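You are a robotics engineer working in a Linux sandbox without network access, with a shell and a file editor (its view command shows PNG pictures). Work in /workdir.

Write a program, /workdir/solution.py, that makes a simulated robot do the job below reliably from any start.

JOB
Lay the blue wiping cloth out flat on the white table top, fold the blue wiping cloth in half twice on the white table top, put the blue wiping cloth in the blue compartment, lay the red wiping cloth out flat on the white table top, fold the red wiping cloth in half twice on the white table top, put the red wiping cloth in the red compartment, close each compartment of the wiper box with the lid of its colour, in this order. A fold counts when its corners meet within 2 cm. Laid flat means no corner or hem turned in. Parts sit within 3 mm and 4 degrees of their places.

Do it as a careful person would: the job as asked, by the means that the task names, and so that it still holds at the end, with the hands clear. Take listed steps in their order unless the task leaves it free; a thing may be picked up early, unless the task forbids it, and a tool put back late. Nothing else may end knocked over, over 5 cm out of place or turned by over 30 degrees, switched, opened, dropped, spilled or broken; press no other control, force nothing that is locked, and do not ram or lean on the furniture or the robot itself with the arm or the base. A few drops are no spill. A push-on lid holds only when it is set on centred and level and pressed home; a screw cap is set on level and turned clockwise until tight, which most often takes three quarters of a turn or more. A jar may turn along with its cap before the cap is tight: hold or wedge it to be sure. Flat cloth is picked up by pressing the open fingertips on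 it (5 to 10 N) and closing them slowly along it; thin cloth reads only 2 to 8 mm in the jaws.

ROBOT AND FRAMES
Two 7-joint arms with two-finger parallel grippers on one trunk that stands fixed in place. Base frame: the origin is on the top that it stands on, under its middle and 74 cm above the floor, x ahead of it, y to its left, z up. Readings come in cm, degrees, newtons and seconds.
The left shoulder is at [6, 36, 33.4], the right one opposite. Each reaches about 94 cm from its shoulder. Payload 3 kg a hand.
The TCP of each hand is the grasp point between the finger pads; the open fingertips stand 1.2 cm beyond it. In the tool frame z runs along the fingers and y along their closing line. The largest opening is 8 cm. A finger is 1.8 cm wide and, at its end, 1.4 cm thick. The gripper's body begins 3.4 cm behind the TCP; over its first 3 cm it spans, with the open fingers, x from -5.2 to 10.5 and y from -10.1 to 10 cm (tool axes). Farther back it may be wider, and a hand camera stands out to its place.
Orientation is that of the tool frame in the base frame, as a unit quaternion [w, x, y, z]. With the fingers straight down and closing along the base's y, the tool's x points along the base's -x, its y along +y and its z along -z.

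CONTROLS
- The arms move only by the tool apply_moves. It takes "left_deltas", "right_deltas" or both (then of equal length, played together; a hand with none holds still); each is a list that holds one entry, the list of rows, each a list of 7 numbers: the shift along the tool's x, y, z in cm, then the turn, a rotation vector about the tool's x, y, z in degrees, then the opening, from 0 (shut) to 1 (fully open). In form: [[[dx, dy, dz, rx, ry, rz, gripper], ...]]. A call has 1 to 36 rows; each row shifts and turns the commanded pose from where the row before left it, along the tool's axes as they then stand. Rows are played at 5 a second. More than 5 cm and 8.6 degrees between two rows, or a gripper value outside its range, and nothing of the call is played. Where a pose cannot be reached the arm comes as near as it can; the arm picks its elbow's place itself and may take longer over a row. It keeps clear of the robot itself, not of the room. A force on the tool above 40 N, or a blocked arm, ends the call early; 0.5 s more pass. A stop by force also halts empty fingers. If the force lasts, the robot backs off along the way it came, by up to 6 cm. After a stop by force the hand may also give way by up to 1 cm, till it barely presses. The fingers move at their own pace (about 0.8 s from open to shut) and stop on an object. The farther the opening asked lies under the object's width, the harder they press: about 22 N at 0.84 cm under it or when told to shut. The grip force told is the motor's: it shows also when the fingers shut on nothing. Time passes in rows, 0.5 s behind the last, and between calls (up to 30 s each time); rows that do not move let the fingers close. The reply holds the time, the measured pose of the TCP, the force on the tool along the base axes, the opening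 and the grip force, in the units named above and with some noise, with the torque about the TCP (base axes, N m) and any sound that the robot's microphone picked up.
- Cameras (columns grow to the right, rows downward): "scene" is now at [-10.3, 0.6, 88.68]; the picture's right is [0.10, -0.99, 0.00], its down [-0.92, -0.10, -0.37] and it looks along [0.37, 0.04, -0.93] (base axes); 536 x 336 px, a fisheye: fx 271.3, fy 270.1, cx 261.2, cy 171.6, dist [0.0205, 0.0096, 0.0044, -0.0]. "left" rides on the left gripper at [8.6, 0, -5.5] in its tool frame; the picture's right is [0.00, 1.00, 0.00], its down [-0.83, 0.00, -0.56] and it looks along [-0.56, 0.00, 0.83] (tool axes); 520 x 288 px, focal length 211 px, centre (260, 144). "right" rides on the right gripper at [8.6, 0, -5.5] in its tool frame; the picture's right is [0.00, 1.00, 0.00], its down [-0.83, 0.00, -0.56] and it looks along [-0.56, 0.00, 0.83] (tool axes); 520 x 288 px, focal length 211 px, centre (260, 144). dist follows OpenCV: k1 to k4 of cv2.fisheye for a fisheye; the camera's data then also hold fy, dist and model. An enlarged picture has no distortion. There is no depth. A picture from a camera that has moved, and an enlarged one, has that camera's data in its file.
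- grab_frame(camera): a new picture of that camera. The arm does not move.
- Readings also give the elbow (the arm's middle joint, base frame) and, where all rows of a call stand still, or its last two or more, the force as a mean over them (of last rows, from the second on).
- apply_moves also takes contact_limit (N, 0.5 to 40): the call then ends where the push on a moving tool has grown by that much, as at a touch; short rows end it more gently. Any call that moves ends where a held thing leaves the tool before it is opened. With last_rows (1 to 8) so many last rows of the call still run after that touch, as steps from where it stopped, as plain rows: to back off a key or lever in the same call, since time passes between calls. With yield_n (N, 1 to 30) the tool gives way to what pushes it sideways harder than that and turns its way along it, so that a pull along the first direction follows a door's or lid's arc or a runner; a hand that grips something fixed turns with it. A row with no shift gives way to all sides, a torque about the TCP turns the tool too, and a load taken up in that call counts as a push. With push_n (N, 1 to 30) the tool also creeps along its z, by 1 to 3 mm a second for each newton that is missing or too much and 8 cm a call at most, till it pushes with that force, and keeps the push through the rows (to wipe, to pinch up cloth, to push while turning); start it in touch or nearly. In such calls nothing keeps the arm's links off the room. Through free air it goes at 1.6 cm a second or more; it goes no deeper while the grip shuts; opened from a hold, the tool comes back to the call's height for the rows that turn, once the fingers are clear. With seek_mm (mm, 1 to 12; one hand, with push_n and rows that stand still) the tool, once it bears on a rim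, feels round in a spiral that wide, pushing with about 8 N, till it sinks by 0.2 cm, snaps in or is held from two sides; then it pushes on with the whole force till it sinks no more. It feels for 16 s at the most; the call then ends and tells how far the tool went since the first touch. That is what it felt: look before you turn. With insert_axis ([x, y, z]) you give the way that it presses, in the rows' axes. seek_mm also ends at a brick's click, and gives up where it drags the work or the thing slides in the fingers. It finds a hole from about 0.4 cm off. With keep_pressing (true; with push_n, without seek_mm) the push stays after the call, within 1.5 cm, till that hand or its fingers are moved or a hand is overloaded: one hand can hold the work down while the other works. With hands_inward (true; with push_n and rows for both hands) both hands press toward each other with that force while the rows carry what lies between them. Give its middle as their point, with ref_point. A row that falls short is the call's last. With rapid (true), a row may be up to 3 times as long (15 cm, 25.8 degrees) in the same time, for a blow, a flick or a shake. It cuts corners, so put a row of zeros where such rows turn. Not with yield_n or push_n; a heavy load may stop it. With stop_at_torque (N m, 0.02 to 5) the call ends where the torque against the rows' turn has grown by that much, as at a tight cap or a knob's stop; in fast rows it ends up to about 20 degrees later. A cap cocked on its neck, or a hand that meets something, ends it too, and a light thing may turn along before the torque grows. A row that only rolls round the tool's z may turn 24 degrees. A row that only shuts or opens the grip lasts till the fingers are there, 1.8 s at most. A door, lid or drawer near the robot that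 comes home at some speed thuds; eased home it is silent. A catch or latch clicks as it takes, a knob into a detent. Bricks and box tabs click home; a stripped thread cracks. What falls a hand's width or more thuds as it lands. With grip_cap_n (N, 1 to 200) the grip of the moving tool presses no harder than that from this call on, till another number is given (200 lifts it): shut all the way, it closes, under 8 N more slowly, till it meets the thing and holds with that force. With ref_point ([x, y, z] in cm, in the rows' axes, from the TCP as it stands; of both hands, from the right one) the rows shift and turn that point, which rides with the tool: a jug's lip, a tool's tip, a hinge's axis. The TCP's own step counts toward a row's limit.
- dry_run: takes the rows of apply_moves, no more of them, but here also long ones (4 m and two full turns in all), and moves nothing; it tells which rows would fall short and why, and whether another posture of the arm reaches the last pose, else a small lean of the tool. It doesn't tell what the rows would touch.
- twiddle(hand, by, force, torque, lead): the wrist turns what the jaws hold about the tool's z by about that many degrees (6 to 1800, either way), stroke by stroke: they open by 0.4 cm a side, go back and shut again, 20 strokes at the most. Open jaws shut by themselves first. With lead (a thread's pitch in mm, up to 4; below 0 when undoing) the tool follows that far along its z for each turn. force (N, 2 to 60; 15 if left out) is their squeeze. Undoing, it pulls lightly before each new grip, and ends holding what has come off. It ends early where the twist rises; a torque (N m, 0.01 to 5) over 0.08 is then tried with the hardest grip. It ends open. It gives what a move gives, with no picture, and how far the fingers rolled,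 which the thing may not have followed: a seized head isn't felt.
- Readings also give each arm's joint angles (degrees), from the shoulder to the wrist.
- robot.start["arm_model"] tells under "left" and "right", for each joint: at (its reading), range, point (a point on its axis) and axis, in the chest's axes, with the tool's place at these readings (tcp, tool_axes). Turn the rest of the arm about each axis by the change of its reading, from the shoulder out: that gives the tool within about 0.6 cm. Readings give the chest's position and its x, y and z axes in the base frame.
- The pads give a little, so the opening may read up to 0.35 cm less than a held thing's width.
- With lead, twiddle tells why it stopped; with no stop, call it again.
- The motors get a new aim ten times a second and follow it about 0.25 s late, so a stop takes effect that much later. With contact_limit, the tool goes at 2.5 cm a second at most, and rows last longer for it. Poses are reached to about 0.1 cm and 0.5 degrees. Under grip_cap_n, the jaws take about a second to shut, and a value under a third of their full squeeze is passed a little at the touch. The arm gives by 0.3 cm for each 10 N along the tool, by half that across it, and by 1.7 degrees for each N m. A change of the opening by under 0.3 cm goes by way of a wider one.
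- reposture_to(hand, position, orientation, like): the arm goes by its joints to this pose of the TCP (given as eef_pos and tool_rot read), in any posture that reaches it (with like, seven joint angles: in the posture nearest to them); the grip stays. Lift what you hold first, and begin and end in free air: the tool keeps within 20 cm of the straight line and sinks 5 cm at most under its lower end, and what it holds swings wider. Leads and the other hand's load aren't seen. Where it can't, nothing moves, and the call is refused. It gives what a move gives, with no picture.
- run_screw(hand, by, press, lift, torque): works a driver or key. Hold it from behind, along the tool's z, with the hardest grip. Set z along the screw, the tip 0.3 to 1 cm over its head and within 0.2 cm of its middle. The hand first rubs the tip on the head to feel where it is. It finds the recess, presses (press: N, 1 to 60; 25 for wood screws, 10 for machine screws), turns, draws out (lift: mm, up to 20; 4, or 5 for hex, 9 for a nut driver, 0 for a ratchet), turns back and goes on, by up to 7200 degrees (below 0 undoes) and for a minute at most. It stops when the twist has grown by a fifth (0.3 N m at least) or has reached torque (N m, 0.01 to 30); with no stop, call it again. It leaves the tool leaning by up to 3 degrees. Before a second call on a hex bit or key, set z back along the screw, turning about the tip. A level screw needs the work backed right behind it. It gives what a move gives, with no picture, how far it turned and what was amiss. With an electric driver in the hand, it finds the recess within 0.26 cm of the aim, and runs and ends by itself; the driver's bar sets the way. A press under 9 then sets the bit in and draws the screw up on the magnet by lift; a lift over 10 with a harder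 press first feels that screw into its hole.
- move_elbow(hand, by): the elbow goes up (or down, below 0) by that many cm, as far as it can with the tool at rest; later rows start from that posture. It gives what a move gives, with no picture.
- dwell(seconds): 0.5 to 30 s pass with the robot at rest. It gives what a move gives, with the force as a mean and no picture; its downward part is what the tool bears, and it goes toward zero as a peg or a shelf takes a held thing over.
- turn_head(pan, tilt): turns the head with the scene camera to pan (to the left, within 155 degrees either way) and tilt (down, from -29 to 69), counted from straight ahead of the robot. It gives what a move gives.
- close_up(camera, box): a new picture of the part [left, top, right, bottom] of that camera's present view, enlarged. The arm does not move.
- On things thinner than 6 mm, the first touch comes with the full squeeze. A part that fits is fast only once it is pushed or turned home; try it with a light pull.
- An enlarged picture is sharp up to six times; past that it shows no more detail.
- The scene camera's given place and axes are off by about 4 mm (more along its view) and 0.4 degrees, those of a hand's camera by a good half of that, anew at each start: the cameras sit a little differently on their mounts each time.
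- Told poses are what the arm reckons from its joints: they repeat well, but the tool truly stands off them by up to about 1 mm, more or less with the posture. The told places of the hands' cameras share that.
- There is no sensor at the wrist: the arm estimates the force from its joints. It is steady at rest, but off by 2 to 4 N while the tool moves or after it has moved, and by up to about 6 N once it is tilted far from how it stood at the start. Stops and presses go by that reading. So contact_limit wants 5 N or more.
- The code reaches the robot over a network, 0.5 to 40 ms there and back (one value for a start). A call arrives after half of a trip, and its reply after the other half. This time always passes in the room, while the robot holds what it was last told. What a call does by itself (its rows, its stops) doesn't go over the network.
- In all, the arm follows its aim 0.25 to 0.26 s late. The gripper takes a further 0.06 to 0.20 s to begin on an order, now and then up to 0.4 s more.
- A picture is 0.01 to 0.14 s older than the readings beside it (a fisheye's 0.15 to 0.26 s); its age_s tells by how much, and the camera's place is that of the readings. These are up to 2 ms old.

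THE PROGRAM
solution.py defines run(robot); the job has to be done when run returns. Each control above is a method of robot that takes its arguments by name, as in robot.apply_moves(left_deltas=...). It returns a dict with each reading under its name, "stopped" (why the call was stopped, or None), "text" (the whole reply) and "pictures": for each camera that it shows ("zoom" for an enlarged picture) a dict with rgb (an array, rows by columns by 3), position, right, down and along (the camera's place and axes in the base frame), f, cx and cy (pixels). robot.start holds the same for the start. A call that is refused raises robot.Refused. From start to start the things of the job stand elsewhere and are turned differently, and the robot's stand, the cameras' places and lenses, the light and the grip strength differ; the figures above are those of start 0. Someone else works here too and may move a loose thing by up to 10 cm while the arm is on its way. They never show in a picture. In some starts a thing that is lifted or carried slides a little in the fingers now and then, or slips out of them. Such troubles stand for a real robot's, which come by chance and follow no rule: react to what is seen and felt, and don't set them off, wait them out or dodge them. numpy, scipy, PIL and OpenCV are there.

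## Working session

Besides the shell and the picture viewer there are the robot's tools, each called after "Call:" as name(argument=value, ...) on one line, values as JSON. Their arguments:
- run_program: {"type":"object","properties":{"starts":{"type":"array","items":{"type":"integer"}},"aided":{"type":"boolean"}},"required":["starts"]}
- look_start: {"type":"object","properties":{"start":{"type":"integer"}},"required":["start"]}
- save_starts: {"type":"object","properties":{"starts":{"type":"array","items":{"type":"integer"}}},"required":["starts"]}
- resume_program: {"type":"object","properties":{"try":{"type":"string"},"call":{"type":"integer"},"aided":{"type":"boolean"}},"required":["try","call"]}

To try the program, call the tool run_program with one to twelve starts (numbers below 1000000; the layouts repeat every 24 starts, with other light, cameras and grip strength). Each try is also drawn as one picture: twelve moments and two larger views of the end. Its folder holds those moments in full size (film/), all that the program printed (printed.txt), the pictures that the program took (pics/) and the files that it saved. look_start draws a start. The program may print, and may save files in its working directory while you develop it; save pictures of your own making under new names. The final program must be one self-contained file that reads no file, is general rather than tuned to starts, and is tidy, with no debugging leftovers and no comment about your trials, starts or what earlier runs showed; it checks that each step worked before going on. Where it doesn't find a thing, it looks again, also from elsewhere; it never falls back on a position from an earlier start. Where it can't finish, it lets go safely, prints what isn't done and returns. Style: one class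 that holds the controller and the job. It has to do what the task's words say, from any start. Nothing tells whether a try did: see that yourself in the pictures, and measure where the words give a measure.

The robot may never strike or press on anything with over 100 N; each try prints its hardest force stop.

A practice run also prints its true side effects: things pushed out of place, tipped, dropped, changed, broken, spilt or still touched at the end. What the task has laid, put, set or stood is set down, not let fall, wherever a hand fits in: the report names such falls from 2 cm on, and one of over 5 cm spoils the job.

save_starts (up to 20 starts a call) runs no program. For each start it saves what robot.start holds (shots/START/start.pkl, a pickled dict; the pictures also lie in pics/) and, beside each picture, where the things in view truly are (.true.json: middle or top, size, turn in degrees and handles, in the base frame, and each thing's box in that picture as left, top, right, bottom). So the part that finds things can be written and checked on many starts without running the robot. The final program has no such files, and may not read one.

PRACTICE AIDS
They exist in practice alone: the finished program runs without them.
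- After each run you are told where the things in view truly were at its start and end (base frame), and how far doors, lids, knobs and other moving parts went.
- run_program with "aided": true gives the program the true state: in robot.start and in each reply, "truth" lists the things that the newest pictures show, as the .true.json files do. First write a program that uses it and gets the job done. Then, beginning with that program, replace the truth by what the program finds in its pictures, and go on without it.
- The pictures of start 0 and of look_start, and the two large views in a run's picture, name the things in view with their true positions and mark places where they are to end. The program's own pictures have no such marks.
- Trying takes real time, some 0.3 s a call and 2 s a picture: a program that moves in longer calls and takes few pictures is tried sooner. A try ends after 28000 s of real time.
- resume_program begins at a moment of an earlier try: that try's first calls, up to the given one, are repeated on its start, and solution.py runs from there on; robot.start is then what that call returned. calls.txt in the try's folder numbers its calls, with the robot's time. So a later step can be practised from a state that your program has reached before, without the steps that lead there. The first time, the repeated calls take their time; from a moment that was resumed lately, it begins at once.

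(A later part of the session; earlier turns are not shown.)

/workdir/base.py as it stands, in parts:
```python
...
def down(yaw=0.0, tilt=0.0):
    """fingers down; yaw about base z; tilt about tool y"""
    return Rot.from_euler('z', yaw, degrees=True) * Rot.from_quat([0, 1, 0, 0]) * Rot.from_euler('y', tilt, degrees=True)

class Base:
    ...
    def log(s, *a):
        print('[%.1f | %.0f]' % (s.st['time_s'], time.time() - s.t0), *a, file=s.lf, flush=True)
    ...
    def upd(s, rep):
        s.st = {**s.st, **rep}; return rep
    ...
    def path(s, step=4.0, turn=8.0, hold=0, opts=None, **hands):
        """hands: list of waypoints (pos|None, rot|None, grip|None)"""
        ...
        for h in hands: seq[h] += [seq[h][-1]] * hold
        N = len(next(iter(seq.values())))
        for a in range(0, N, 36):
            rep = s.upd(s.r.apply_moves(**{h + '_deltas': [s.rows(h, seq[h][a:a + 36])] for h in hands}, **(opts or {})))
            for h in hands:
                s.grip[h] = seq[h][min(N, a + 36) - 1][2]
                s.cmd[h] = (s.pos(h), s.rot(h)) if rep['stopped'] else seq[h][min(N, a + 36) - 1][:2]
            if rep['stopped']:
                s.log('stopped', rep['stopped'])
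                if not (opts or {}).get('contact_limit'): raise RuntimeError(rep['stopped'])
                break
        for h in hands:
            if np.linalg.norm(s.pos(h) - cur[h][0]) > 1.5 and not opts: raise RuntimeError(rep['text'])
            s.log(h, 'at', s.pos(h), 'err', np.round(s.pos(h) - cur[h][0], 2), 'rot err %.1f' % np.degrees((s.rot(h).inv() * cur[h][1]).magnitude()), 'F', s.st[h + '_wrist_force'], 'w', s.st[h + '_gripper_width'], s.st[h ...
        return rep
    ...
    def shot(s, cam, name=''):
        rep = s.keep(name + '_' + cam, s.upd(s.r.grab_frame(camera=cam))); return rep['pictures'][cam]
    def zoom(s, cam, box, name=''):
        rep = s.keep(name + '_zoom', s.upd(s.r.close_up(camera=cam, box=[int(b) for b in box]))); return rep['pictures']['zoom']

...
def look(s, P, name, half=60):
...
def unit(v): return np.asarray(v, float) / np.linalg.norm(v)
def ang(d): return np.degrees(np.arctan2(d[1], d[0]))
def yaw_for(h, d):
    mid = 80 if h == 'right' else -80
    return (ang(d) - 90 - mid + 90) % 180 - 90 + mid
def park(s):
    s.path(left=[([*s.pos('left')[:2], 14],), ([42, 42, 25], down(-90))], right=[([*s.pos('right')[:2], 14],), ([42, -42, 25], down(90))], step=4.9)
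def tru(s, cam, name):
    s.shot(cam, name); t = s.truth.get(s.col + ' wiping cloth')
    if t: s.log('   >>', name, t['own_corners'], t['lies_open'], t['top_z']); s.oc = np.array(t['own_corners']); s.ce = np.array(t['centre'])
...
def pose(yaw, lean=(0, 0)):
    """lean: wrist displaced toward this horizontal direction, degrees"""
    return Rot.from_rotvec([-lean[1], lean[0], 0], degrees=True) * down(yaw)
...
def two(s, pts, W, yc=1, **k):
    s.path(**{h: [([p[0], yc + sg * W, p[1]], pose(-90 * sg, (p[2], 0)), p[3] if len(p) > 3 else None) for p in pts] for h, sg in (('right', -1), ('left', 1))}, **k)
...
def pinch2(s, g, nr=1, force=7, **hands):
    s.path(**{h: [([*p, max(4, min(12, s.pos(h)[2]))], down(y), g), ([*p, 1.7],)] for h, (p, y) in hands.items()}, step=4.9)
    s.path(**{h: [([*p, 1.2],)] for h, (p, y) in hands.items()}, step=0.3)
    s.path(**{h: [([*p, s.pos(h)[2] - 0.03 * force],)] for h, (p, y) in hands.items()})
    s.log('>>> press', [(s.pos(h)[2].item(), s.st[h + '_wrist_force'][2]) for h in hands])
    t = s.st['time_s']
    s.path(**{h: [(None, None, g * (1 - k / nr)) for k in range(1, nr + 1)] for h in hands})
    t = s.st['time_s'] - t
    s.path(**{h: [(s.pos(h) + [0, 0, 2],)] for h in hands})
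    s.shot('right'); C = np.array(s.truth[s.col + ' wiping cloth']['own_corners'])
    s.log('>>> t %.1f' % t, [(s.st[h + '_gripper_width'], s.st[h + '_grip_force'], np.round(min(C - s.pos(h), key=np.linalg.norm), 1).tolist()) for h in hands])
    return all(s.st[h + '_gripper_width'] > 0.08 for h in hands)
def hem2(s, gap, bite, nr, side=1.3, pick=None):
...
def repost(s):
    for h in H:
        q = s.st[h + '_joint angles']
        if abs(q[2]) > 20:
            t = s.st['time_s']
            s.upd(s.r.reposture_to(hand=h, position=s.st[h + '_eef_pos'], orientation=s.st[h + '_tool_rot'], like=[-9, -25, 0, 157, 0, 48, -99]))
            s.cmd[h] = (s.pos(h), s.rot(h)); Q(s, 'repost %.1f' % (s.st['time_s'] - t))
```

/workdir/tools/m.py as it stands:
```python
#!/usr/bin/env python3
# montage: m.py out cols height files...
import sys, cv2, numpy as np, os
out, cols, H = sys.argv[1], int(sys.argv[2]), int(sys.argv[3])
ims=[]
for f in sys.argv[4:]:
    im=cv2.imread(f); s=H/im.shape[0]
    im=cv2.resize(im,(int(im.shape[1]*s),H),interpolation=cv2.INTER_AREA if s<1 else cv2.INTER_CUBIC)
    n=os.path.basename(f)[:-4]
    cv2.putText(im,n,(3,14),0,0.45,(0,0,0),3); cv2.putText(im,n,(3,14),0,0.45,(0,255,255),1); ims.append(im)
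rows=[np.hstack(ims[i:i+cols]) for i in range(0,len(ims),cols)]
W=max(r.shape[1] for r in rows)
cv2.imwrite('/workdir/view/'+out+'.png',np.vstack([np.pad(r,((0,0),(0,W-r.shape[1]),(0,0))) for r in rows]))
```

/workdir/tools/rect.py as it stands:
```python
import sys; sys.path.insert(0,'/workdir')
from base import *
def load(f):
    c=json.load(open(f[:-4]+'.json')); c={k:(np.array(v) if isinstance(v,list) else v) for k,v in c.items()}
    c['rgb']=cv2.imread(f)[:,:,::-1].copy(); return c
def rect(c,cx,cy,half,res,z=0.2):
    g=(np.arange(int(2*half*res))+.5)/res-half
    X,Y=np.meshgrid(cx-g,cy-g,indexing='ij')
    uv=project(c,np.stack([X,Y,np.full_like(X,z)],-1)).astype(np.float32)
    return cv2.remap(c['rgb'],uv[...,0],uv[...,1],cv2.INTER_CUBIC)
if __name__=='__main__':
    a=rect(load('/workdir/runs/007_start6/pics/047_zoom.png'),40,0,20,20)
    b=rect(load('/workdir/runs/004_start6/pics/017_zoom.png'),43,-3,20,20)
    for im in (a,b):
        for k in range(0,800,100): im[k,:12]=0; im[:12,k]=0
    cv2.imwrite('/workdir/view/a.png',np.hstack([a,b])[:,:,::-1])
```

View /workdir/view/a.png

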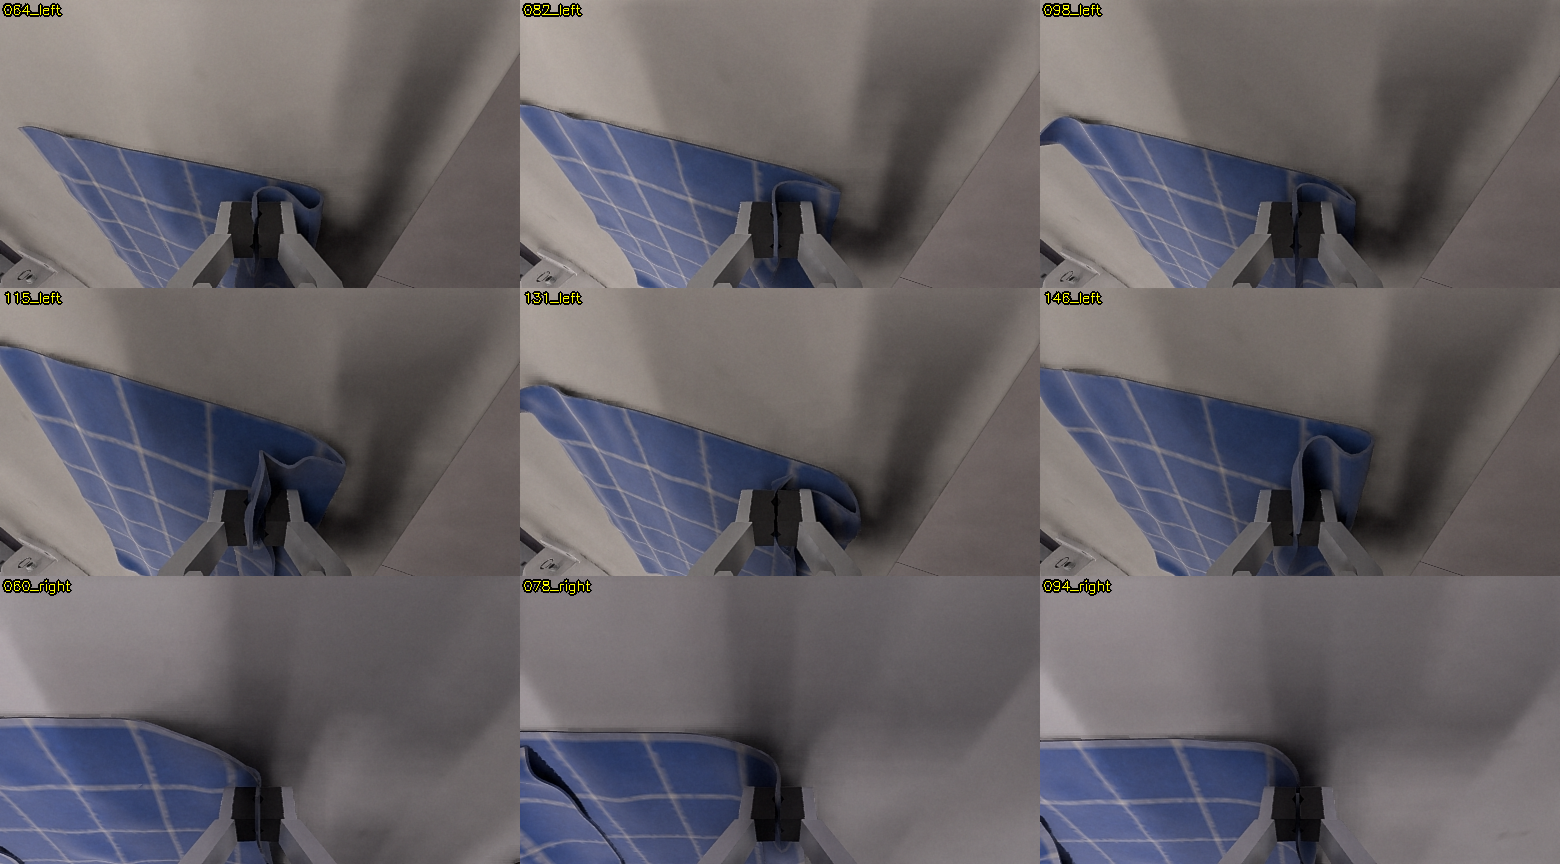

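```bash
cd /workdir; cat >> base.py <<'E'
LAY = [(28.5, 31), (26, 26), (21, 20), (14.8, 13), (8.8, 7.5), (3.6, 3.7), (1.1, 2), (1.1, 0)]
E
cat > exp.py <<'E'

def run(robot):
    s = Base(robot); s.col = 'blue'
    s.scene = s.shot('scene')
    look(s, [40, 0, 0], 'start', 60)
    for gap, bite, nr, side in ((4, 3, 1, 1.5), (4, 2.5, 1, 1.5), (4, 3, 1, 1.5), (4, 2.0, 1, 1.5), (5.6, 2.5, 1, 1.5), (4, 3, 1, 2.5)):
        s.upd(robot.dwell(seconds=0.5)); repost(s)
        pr, pl, e, n = hem2(s, gap, bite, nr, side)
        W = np.linalg.norm(pr - pl) / 2 - 0.1
        two(s, [(34, 15, 10), (30, 33, 15), (24, 32, 20)], W, hold=3)
        two(s, [(55 - d, 1.3 + h, 20) for h, d in LAY], W, step=3)
        tru(s, 'left', 'down'); s.shot('right')
        two(s, [(55.5, 2.4, 20, 0.35), (61, 2.3, 15)], W, step=1.2)
        park(s)
        look(s, [42, 0, 0], 'laid', 55)
E
cat base.py exp.py > solution.py
```

```text
(no output)
```

Call:
resume_program(try="007_start6", call=38, aided=true)

```text
start 6: the program crashed; ended at 145 s after 50 calls; force stops 1, the hardest at 40 N; side effects: wiper blue is still touched; picture: runs/014_start6/film.png
truly, at the start (base frame, cm): blue wiping cloth middle [49.1, -28.7, 1.8], its own corners [[47.4, -29.2, 0.1], [47.6, -16.2, 0.1], [45.3, -31.6, 4.7], [56.8, -34.7, 0.1]], 30% lying open; white table top top [19.5, 11.0, 0.0], turned 90.0 degrees; blue compartment top [48.3, 39.0, 0.4], turned 90.0 degrees; red wiping cloth middle [26.1, -18.3, 1.4], its own corners [[24.0, -28.7, 0.1], [28.4, -20.6, 0.1], [35.6, -7.4, 0.1], [16.6, -20.6, 0.2]], 31% lying open; red compartment top [28.7, 39.0, 0.4], turned 90.0 degrees; blue lid middle [24.6, 59.7, 1.8], turned 90.0 degrees; red lid middle [47.2, 62.6, 1.8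], turned 76.0 degrees; wiper box middle [38.5, 39.0, 2.5], turned 90.0 degrees
truly, at the end (base frame, cm): blue wiping cloth middle [42.7, -0.1, 0.1], its own corners [[27.9, -14.7, 0.1], [55.6, -12.6, 1.7], [56.3, 14.6, 1.7], [28.2, 14.2, 0.1]], 99% lying open; white table top top [19.5, 11.0, 0.0], turned 90.0 degrees; red wiping cloth middle [46.0, -44.6, 2.2], its own corners [[38.3, -47.4, 0.1], [47.4, -41.0, 0.1], [49.0, -50.0, 0.4], [40.7, -39.2, 0.2]], 22% lying open; red compartment top [28.7, 39.0, 0.4], turned 90.0 degrees; blue lid middle [24.6, 59.7, 1.8], turned 90.0 degrees; red lid middle [47.2, 62.6, 1.8], turned 76.0 degrees; wiper box middle [38.5, 39.0, 2.5], turned 90.0 degrees
Traceback (most recent call last):
  File "solution.py", line 157, in run
    pr, pl, e, n = hem2(s, gap, bite, nr, side)
                   ~~~~^^^^^^^^^^^^^^^^^^^^^^^^
  File "solution.py", line 137, in hem2
    if pinch2(s, gap / 8, nr, right=(pr, yaw_for('right', n)), left=(pl, yaw_for('left', n))): return pr, pl, e, n
       ~~~~~~^^^^^^^^^^^^^^^^^^^^^^^^^^^^^^^^^^^^^^^^^^^^^^^^^^^^^^^^^^^^^^^^^^^^^^^^^^^^^^^^
  File "solution.py", line 121, in pinch2
    s.path(**{h: [([*p, s.pos(h)[2] - 0.03 * force],)] for h, (p, y) in hands.items()})
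    ~~~~~~^^^^^^^^^^^^^^^^^^^^^^^^^^^^^^^^^^^^^^^^^^^^^^^^^^^^^^^^^^^^^^^^^^^^^^^^^^^^^
  File "solution.py", line 53, in path
    if not (opts or {}).get('contact_limit'): raise RuntimeError(rep['stopped'])
                                              ^^^^^^^^^^^^^^^^^^^^^^^^^^^^^^^^^^
RuntimeError: stopped in row 1 (right hand): the force on the tool passed its limit at 40 N (the readings are from after the stop); the commanded pose is now the measured one
```

```bash
cd /workdir;  d=$(ls -td runs/* | head -1); grep '>>' $d/log.txt | grep -v press | sed -E 's/^\[[^]]*\] +//'; tools/m.py a 6 190 $(ls $d/pics/*.png | tail -24 | awk 'NR%4!=1')
```

```text
>> start [[52.2, -10.5, 0.7], [28.6, -13.0, 0.1], [25.9, 15.3, 0.1], [52.8, 12.6, 2.6]] 0.84 2.9
>>> (4, 3, 1, 1.5)
>>> t 1.1 [(0.21, 40.2, [-0.1, -0.1, -0.6]), (0.23, 39.7, [-0.1, 1.2, -1.3])]
>> down [[31.9, -13.9, 0.1], [54.7, -11.7, 1.7], [54.5, 14.9, 1.1], [28.0, 14.0, 0.3]] 0.91 3.4
>> laid [[31.8, -14.0, 0.1], [56.9, -12.4, 1.3], [56.5, 14.9, 1.6], [28.0, 14.0, 0.3]] 0.98 1.6
>> q repost 2.3 [ -15  -26    6  158    3   48 -102] [ -9 -26   0 158   0  48 -99]
>>> (4, 2.5, 1, 1.5)
>>> t 5.5 [(0.28, 17.3, [0.2, -1.5, -0.6]), (0.18, 39.9, [-0.2, 1.1, -1.2])]
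>> down [[54.6, -13.0, 1.8], [30.9, -13.7, 0.1], [27.2, 13.5, 0.1], [54.6, 14.7, 1.3]] 0.89 2.8
>> laid [[54.8, -13.7, 0.6], [30.9, -13.8, 0.1], [27.3, 13.5, 0.1], [53.1, 14.4, 2.7]] 0.9 2.7
>>> (4, 3, 1, 1.5)
>>> t 5.5 [(0.28, 13.7, [-0.1, -1.0, -1.2]), (0.23, 39.9, [-0.2, 1.3, -1.3])]
>> down [[28.2, -14.7, 0.1], [54.2, -12.2, 1.4], [54.5, 14.5, 1.3], [28.3, 14.1, 0.1]] 0.92 2.7
>> laid [[28.2, -14.7, 0.1], [55.6, -12.6, 1.7], [56.3, 14.6, 1.7], [28.3, 14.1, 0.1]] 0.99 1.7
>> q repost 1.5 [ -28  -27   20  158   11   49 -108] [ -10  -26    0  158    0   48 -100]
>>> (4, 2.0, 1, 1.5)
```

View /workdir/view/a.png

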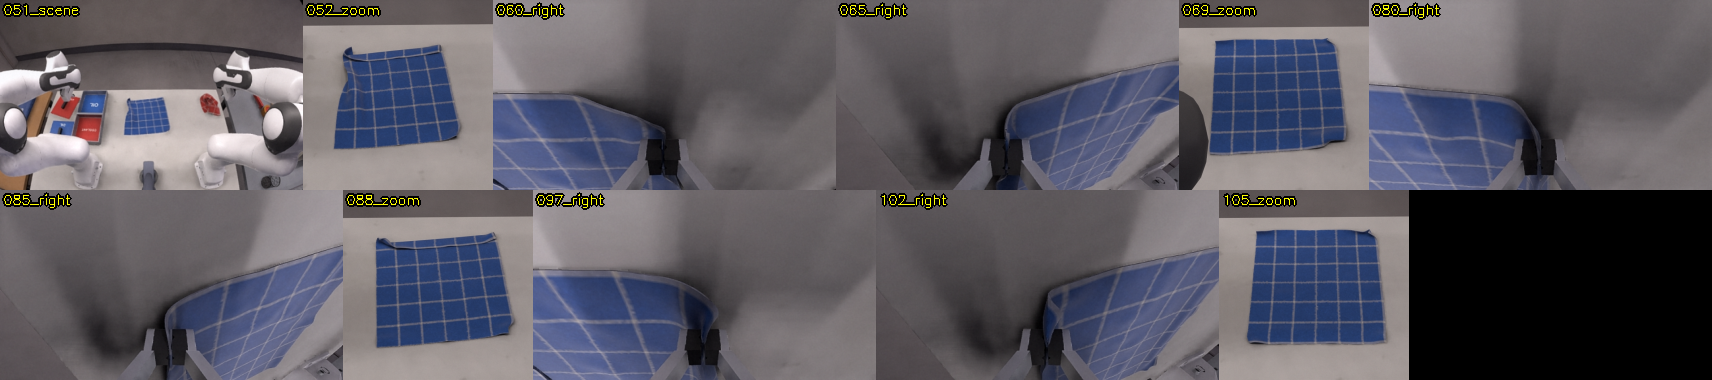

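```bash
cd /workdir; tail -8 runs/014_start6/log.txt | cut -c1-170; tail -8 runs/014_start6/calls.txt | tr '\n' ';'; python3 - <<'E'
import sys; sys.path.insert(0,'/workdir/tools')
from rect import *
ims=[rect(load(f'/workdir/runs/014_start6/pics/{n}_zoom.png'),43,0,18,16) for n in ('069','088','105')]
cv2.imwrite('/workdir/view/a.png',np.hstack(ims)[:,:,::-1])
im=cv2.imread('/workdir/runs/014_start6/film.png'); cv2.imwrite('/workdir/view/b.png',im[600:])
E
```

```text
[136.9 | 241]    >> laid [[28.2, -14.7, 0.1], [55.6, -12.6, 1.7], [56.3, 14.6, 1.7], [28.3, 14.1, 0.1]] 0.99 1.7
[139.4 | 244] >> q repost 1.5 [ -28  -27   20  158   11   49 -108] [ -10  -26    0  158    0   48 -100]
[139.4 | 244] >>> (4, 2.0, 1, 1.5)
[142.8 | 249] right at [ 28.23 -13.11   1.83] err [0.02 0.09 0.13] rot err 0.3 F [0.6, 0.3, -0.2] w 3.97 0.0
[142.8 | 249] left at [28.23 12.61  1.71] err [-0.06  0.01  0.01] rot err 0.0 F [-1.7, 0.6, 1.0] w 4.03 0.1
[144.4 | 255] right at [ 28.15 -13.18   1.41] err [-0.06  0.02  0.21] rot err 0.4 F [1.2, -1.3, 2.3] w 3.97 0.3
[144.4 | 255] left at [28.22 12.54  1.33] err [-0.07 -0.06  0.13] rot err 0.4 F [-2.8, 6.4, 26.4] w 4.01 0.0
[145.4 | 259] stopped stopped in row 1 (right hand): the force on the tool passed its limit at 40 N (the readings are from after the stop); the commanded pose is now the 
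81 133.5 s apply_moves;82 136.9 s apply_moves;83 136.9 s close_up;84 137.9 s dwell;85 139.4 s reposture_to;86 142.8 s apply_moves;87 144.4 s apply_moves;88 145.4 s apply_moves;
```

View /workdir/view/a.png

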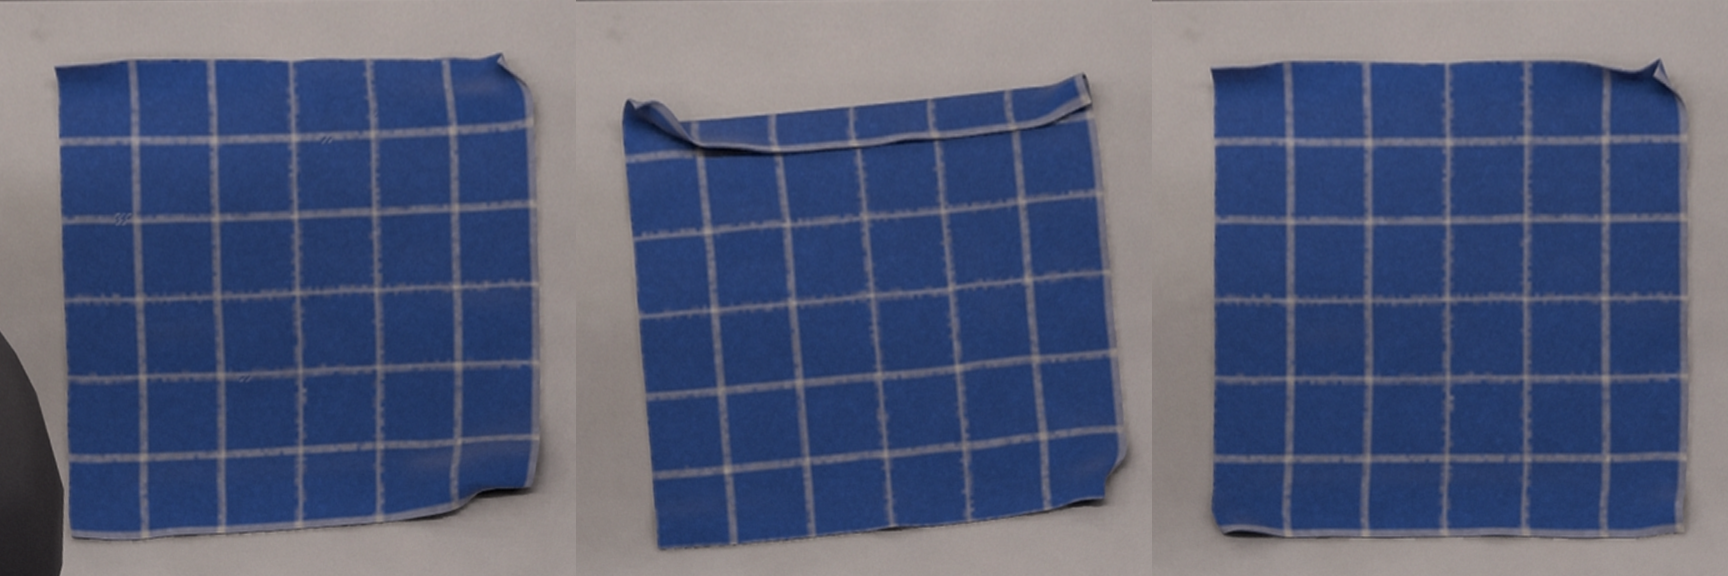

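View /workdir/view/b.png

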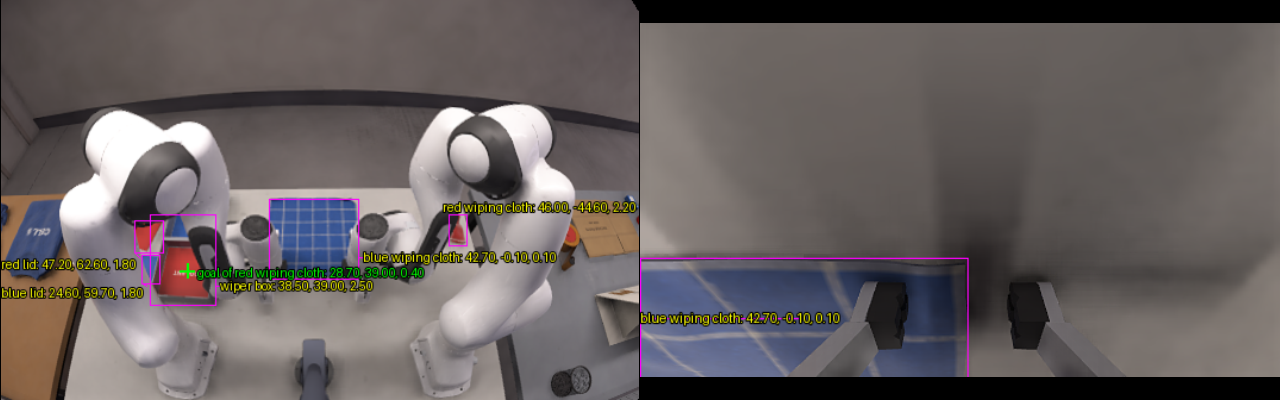

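```bash
cd /workdir; python3 - <<'E'
s=open('base.py').read()
s=s.replace("if not (opts or {}).get('contact_limit'): raise RuntimeError(rep['stopped'])","if not (opts or {}).get('contact_limit') and 'force on' not in rep['stopped']: raise RuntimeError(rep['stopped'])").replace("s.log('stopped'","s.log('>> stopped'")
s=s.replace("s.path(**{h: [(None, None, g * (1 - k / nr)) for k in range(1, nr + 1)] for h in hands})","s.path(**{h: [(None, None, g * (1 - k / nr)) for k in range(1, nr + 1)] for h in hands}, opts=dict(grip_cap_n=s.cap))")
open('base.py','w').write(s)
E
cat > exp.py <<'E'

def run(robot):
    s = Base(robot); s.col = 'blue'
    s.scene = s.shot('scene')
    s.path(right=[([54.8, -12.3, 6], down(90), 0), ([54.8, -12.3, 1.7],)], left=[([51, 13, 6], down(-90), 0), ([51, 13, 1.7],)], step=4.9)
    s.path(right=[([54.8, -12.3, 1.2],), (None,), (None,)], left=[([51, 13, 1.5],), ([59, 13.5, 1.5],)], step=1)
    s.log('>>', s.st['right_wrist_force'])
    park(s); look(s, [42, 0, 0], 'pressed', 55)
    for gap, bite, nr, side, s.cap in ((4, 3, 1, 1.5, 8), (4, 3, 1, 1.5, 5), (4, 3, 1, 1.5, 12), (4, 3, 1, 1.5, 3)):
        s.upd(robot.dwell(seconds=0.5)); repost(s)
        pr, pl, e, n = hem2(s, gap, bite, nr, side)
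        W = np.linalg.norm(pr - pl) / 2 - 0.1
        two(s, [(34, 15, 10), (30, 33, 15), (24, 32, 20)], W, hold=3)
        two(s, [(56 - d, 1.3 + h, 20) for h, d in LAY], W, step=3)
        two(s, [(56.5, 2.4, 20, 0.35), (62, 2.3, 15)], W, step=1.2)
        park(s)
        look(s, [42, 0, 0], 'laid', 55)
E
cat base.py exp.py > solution.py
cat > tools/rl.py <<'E'
import sys,glob,os,re; sys.path.insert(0,'/workdir/tools')
from rect import *
d=max(glob.glob('/workdir/runs/*'),key=os.path.getmtime); print(d)
for l in open(d+'/log.txt'):
    if '>>' in l and 'repost' not in l: print(re.sub(r'^\[[^]]*\] +','',l).rstrip().replace(', ',','))
n=int(sys.argv[1])
ims=[rect(load(f),43,0,19,10) for f in sorted(glob.glob(d+'/pics/*zoom.png'))[-n:]]
cv2.imwrite('/workdir/view/a.png',np.hstack(ims)[:,:,::-1])
E
```

```text
(no output)
```

Call:
resume_program(try="014_start6", call=85, aided=true)

```text
start 6: the program crashed; ended at 233 s after 50 calls; force stops 0; side effects: wiper blue is still touched; picture: runs/015_start6/film.png
truly, at the start (base frame, cm): blue wiping cloth middle [49.1, -28.7, 1.8], its own corners [[47.4, -29.2, 0.1], [47.6, -16.2, 0.1], [45.3, -31.6, 4.7], [56.8, -34.7, 0.1]], 30% lying open; white table top top [19.5, 11.0, 0.0], turned 90.0 degrees; blue compartment top [48.3, 39.0, 0.4], turned 90.0 degrees; red wiping cloth middle [26.1, -18.3, 1.4], its own corners [[24.0, -28.7, 0.1], [28.4, -20.6, 0.1], [35.6, -7.4, 0.1], [16.6, -20.6, 0.2]], 31% lying open; red compartment top [28.7, 39.0, 0.4], turned 90.0 degrees; blue lid middle [24.6, 59.7, 1.8], turned 90.0 degrees; red lid middle [47.2, 62.6, 1.8], turned 76.0 degrees; wiper box middle [38.5, 39.0, 2.5], turned 90.0 degrees
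truly, at the end (base frame, cm): blue wiping cloth middle [41.9, 1.5, 0.4], its own corners [[55.5, -12.7, 1.8], [30.5, -11.1, 1.7], [29.4, 15.9, 1.6], [54.4, 15.6, 1.4]], 91% lying open; white table top top [19.5, 11.0, 0.0], turned 90.0 degrees; blue compartment top [48.3, 39.0, 0.4], turned 90.0 degrees; red wiping cloth middle [46.0, -44.6, 2.2], its own corners [[38.3, -47.4, 0.1], [47.4, -41.0, 0.1], [49.0, -50.0, 0.4], [40.7, -39.2, 0.2]], 22% lying open; red compartment top [28.7, 39.0, 0.4], turned 90.0 degrees; blue lid middle [24.6, 59.7, 1.8], turned 90.0 degrees; red lid middle [47.2, 62.6, 1.8], turned 76.0 degrees; wiper box middle [38.5, 39.0, 2.5], turned 90.0 degrees
Traceback (most recent call last):
  File "solution.py", line 160, in run
    pr, pl, e, n = hem2(s, gap, bite, nr, side)
                   ~~~~^^^^^^^^^^^^^^^^^^^^^^^^
  File "solution.py", line 137, in hem2
    if pinch2(s, gap / 8, nr, right=(pr, yaw_for('right', n)), left=(pl, yaw_for('left', n))): return pr, pl, e, n
       ~~~~~~^^^^^^^^^^^^^^^^^^^^^^^^^^^^^^^^^^^^^^^^^^^^^^^^^^^^^^^^^^^^^^^^^^^^^^^^^^^^^^^^
  File "solution.py", line 126, in pinch2
    s.path(**{h: [(s.pos(h) + [0, 0, 2],)] for h in hands})
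    ~~~~~~^^^^^^^^^^^^^^^^^^^^^^^^^^^^^^^^^^^^^^^^^^^^^^^^^
  File "solution.py", line 53, in path
    if not (opts or {}).get('contact_limit') and 'force on' not in rep['stopped']: raise RuntimeError(rep['stopped'])
                                                                                   ^^^^^^^^^^^^^^^^^^^^^^^^^^^^^^^^^^
RuntimeError: stopped in row 1 (right hand): the held thing left the tool; the commanded pose is now the measured one
```

```bash
cd /workdir; python3 tools/rl.py 5
```

```text
/workdir/runs/015_start6
>> [-0.1,-1.1,3.4]
>> pressed [[28.2,-14.7,0.1],[55.9,-12.9,1.4],[57.3,14.7,1.1],[28.3,14.1,0.1]] 1.0 1.4
>>> (4,3,1,1.5)
>>> press [(1.41,0.1),(1.41,1.8)]
>>> t 3.1 [(0.28,7.7,[-0.1,-1.4,-1.3]),(0.21,14.0,[-0.0,1.0,-1.3])]
>> laid [[57.2,-13.1,1.8],[30.4,-10.8,0.1],[29.4,16.8,0.1],[57.4,14.9,1.0]] 0.99 1.8
>>> (4,3,1,1.5)
>>> press [(1.37,3.0),(1.4,2.6)]
>>> t 3.4 [(0.26,21.1,[-0.2,-1.1,-1.3]),(0.29,4.2,[-0.0,1.3,-1.3])]
>> laid [[29.5,-15.4,0.1],[57.0,-12.8,1.7],[57.2,14.7,1.7],[29.7,13.4,0.1]] 1.0 1.7
>>> (4,3,1,1.5)
>>> press [(1.4,4.4),(1.36,5.2)]
>>> t 3.6 [(0.26,13.5,[-0.1,-1.4,-1.3]),(1.18,10.6,[-0.2,1.6,-1.0])]
>> laid [[56.9,-13.1,1.8],[30.0,-11.4,0.1],[28.6,16.1,0.1],[56.5,15.0,1.4]] 1.0 1.8
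>>> (4,3,1,1.5)
>>> press [(1.39,3.6),(1.37,4.9)]
>> stopped stopped in row 1 (right hand): the held thing left the tool; the commanded pose is now the measured one
```

View /workdir/view/a.png

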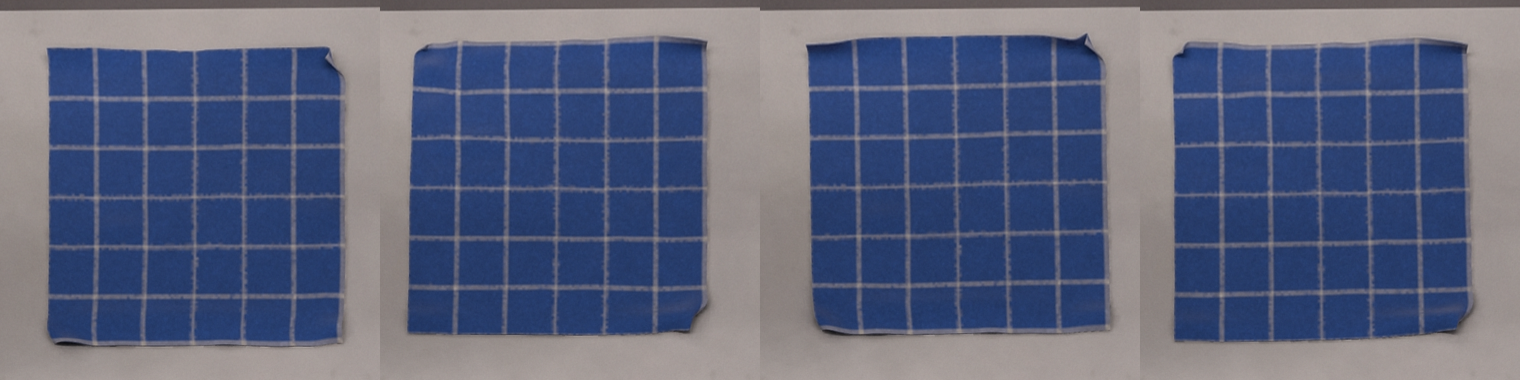

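```bash
cd /workdir; grep -n close_up runs/015_start6/calls.txt | tail -4 | tr '\n' ' '; cat >> base.py <<'E'
def spread(s):
    C = s.oc; D = C[:, None] - C[None]
    s.log('>> spread 3d %.1f xy %.1f' % (np.linalg.norm(D, axis=2).max(), np.linalg.norm(D[..., :2], axis=2).max()))
def fold1(s, short=3.7, peak=11):
    pr, pl, e, n = hem2(s, 4, 3, 1, 1.5)
    P = dict(zip(H, (pr, pl)))
    s.path(**{h: [([*(P[h] + n * 5), 7],), ([*(P[h] + n * 12), peak], pose(yaw_for(h, n), 10 * n))] for h in H}, step=2.5)
    tru(s, 'scene', 'mid')
    F = s.oc[np.argsort(s.oc[:, 0])[2:], :2]; F = F[np.argsort(F[:, 1])]; m = F.mean(0) + 0.6 * n; W = np.linalg.norm(pr - pl) / 2
    T = {'right': m - e * W - n * short, 'left': m + e * W - n * short}
    s.path(**{h: [([*(T[h] - n * d), z], pose(yaw_for(h, n), 20 * n)) for d, z in ((5, 7.5), (2, 4), (0, 2.6))] for h in H}, step=2)
    tru(s, 'left', 'down'); s.shot('right')
    s.path(**{h: [([*(T[h] + n * 0.5), 2.6], None, 0.35), ([*(T[h] + n * 3), 2.0], pose(yaw_for(h, n), 5 * n)), ([*(T[h] + n * 7), 1.8], pose(yaw_for(h, n)))] for h in H}, step=1.2)
    park(s); look(s, [42, 0, 0], 'fold1', 55)
def fold2(s, short=3.7, peak=11, gap=4, bite=3, off=7):
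    C = s.oc[np.argsort(s.oc[:, 1]), :2]; a, b = C[:2].mean(0), C[2:].mean(0)
    n = unit(b - a); e = np.array([-n[1], n[0]])
    p = a + e * off + n * (bite - gap / 2 - 0.3); yaw = ang(n) - 90
    pinch2(s, gap / 8, right=(p, yaw))
    s.path(right=[([*(p + n * 5), 7],), ([*(p + n * 12), peak], pose(yaw, 10 * n))], step=2.5)
    tru(s, 'left', 'mid')
    b = s.oc[np.argsort(s.oc[:, 1]), :2][2:].mean(0); T = b + e * off - n * (short - 0.3)
    s.path(right=[([*(T - n * d), z], pose(yaw, 20 * n)) for d, z in ((5, 8), (2, 4.5), (0, 3.1))], step=2)
    tru(s, 'right', 'down')
    s.path(right=[([*(T + n * 0.5), 3.1], None, 0.35), ([*(T + n * 3), 2.5], pose(yaw, 5 * n)), ([*(T + n * 7), 2.3], pose(yaw))], step=1.2)
    park(s); look(s, [46, 5, 0], 'fold2', 45); spread(s)
E
cat > exp.py <<'E'

def run(robot):
    s = Base(robot); s.col = 'blue'; s.cap = 200
    s.scene = s.shot('scene'); look(s, [42, 0, 0], 'start', 55)
    s.upd(robot.dwell(seconds=0.5)); repost(s)
    fold1(s); repost(s); fold2(s)
E
cat base.py exp.py > solution.py
```

```text
90:90 147.5 s close_up 102:102 171.0 s close_up 115:115 195.8 s close_up 128:128 221.3 s close_up 
```

Call:
resume_program(try="015_start6", call=90, aided=true)

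```text
start 6: the program ran to its end; ended at 185 s after 31 calls; force stops 0; side effects: none; picture: runs/016_start6/film.png
truly, at the start (base frame, cm): blue wiping cloth middle [49.1, -28.7, 1.8], its own corners [[47.4, -29.2, 0.1], [47.6, -16.2, 0.1], [45.3, -31.6, 4.7], [56.8, -34.7, 0.1]], 30% lying open; white table top top [19.5, 11.0, 0.0], turned 90.0 degrees; blue compartment top [48.3, 39.0, 0.4], turned 90.0 degrees; red wiping cloth middle [26.1, -18.3, 1.4], its own corners [[24.0, -28.7, 0.1], [28.4, -20.6, 0.1], [35.6, -7.4, 0.1], [16.6, -20.6, 0.2]], 31% lying open; red compartment top [28.7, 39.0, 0.4], turned 90.0 degrees; blue lid middle [24.6, 59.7, 1.8], turned 90.0 degrees; red lid middle [47.2, 62.6, 1.8], turned 76.0 degrees; wiper box middle [38.5, 39.0, 2.5], turned 90.0 degrees
truly, at the end (base frame, cm): blue wiping cloth middle [48.6, 5.6, 0.7], its own corners [[54.1, 12.8, 0.3], [54.5, 11.5, 0.4], [56.5, 13.0, 1.0], [52.4, 12.7, 1.2]], 27% lying open; white table top top [19.5, 11.0, 0.0], turned 90.0 degrees; blue compartment top [48.3, 39.0, 0.4], turned 90.0 degrees; red wiping cloth middle [46.0, -44.6, 2.2], its own corners [[38.3, -47.4, 0.1], [47.4, -41.0, 0.1], [49.0, -50.0, 0.4], [40.7, -39.2, 0.2]], 22% lying open; red compartment top [28.7, 39.0, 0.4], turned 90.0 degrees; blue lid middle [24.6, 59.7, 1.8], turned 90.0 degrees; red lid middle [47.2, 62.6, 1.8], turned 76.0 degrees; wiper box middle [38.5, 39.0, 2.5], turned 90.0 degrees
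```

```bash
cd /workdir; python3 tools/rl.py 2; d=$(ls -td runs/* | head -1); tools/m.py b 3 260 $(ls $d/pics/*.png | tail -8 | grep -v zoom); python3 -c "
import cv2,numpy as np
a=cv2.imread('view/a.png');b=cv2.imread('view/b.png');cv2.imwrite('view/a.png',np.vstack([b,np.pad(a,((0,0),(0,b.shape[1]-a.shape[1]),(0,0)))]))"
```

```text
/workdir/runs/016_start6
>> start [[28.2,-14.7,0.1],[55.9,-12.9,1.4],[57.3,14.7,1.1],[28.3,14.1,0.1]] 1.0 1.4
>>> (4,3,1,1.5)
>>> press [(1.38,20.7),(1.38,4.7)]
>>> t 1.1 [(0.23,39.6,[-0.1,-1.3,-1.4]),(0.19,40.0,[-0.0,1.1,-1.2])]
>> mid [[40.9,-14.6,9.8],[54.1,-12.8,1.4],[55.6,14.8,1.1],[41.2,13.7,9.9]] 0.59 11.2
>> down [[51.1,-13.3,1.4],[53.6,-12.6,1.4],[57.1,14.9,1.1],[51.5,15.0,1.6]] 0.53 2.9
>> fold1 [[57.0,-12.8,1.2],[56.1,-13.0,1.7],[56.8,15.2,1.1],[52.8,15.2,1.3]] 0.53 1.7
>>> press [(1.44,4.6)]
>>> t 1.5 [(0.43,40.0,[6.2,-1.7,0.8])]
>> mid [[55.3,-0.9,12.0],[55.1,-2.6,10.3],[56.4,13.0,1.1],[52.4,12.6,1.3]] 0.32 12.0
>> down [[53.9,11.3,3.8],[51.9,5.1,3.9],[56.4,13.0,1.0],[52.4,12.6,1.3]] 0.27 4.3
>> fold2 [[54.1,12.8,0.3],[54.5,11.5,0.4],[56.5,13.0,1.0],[52.4,12.7,1.2]] 0.27 3.4
>> spread 3d 4.1 xy 4.1
```

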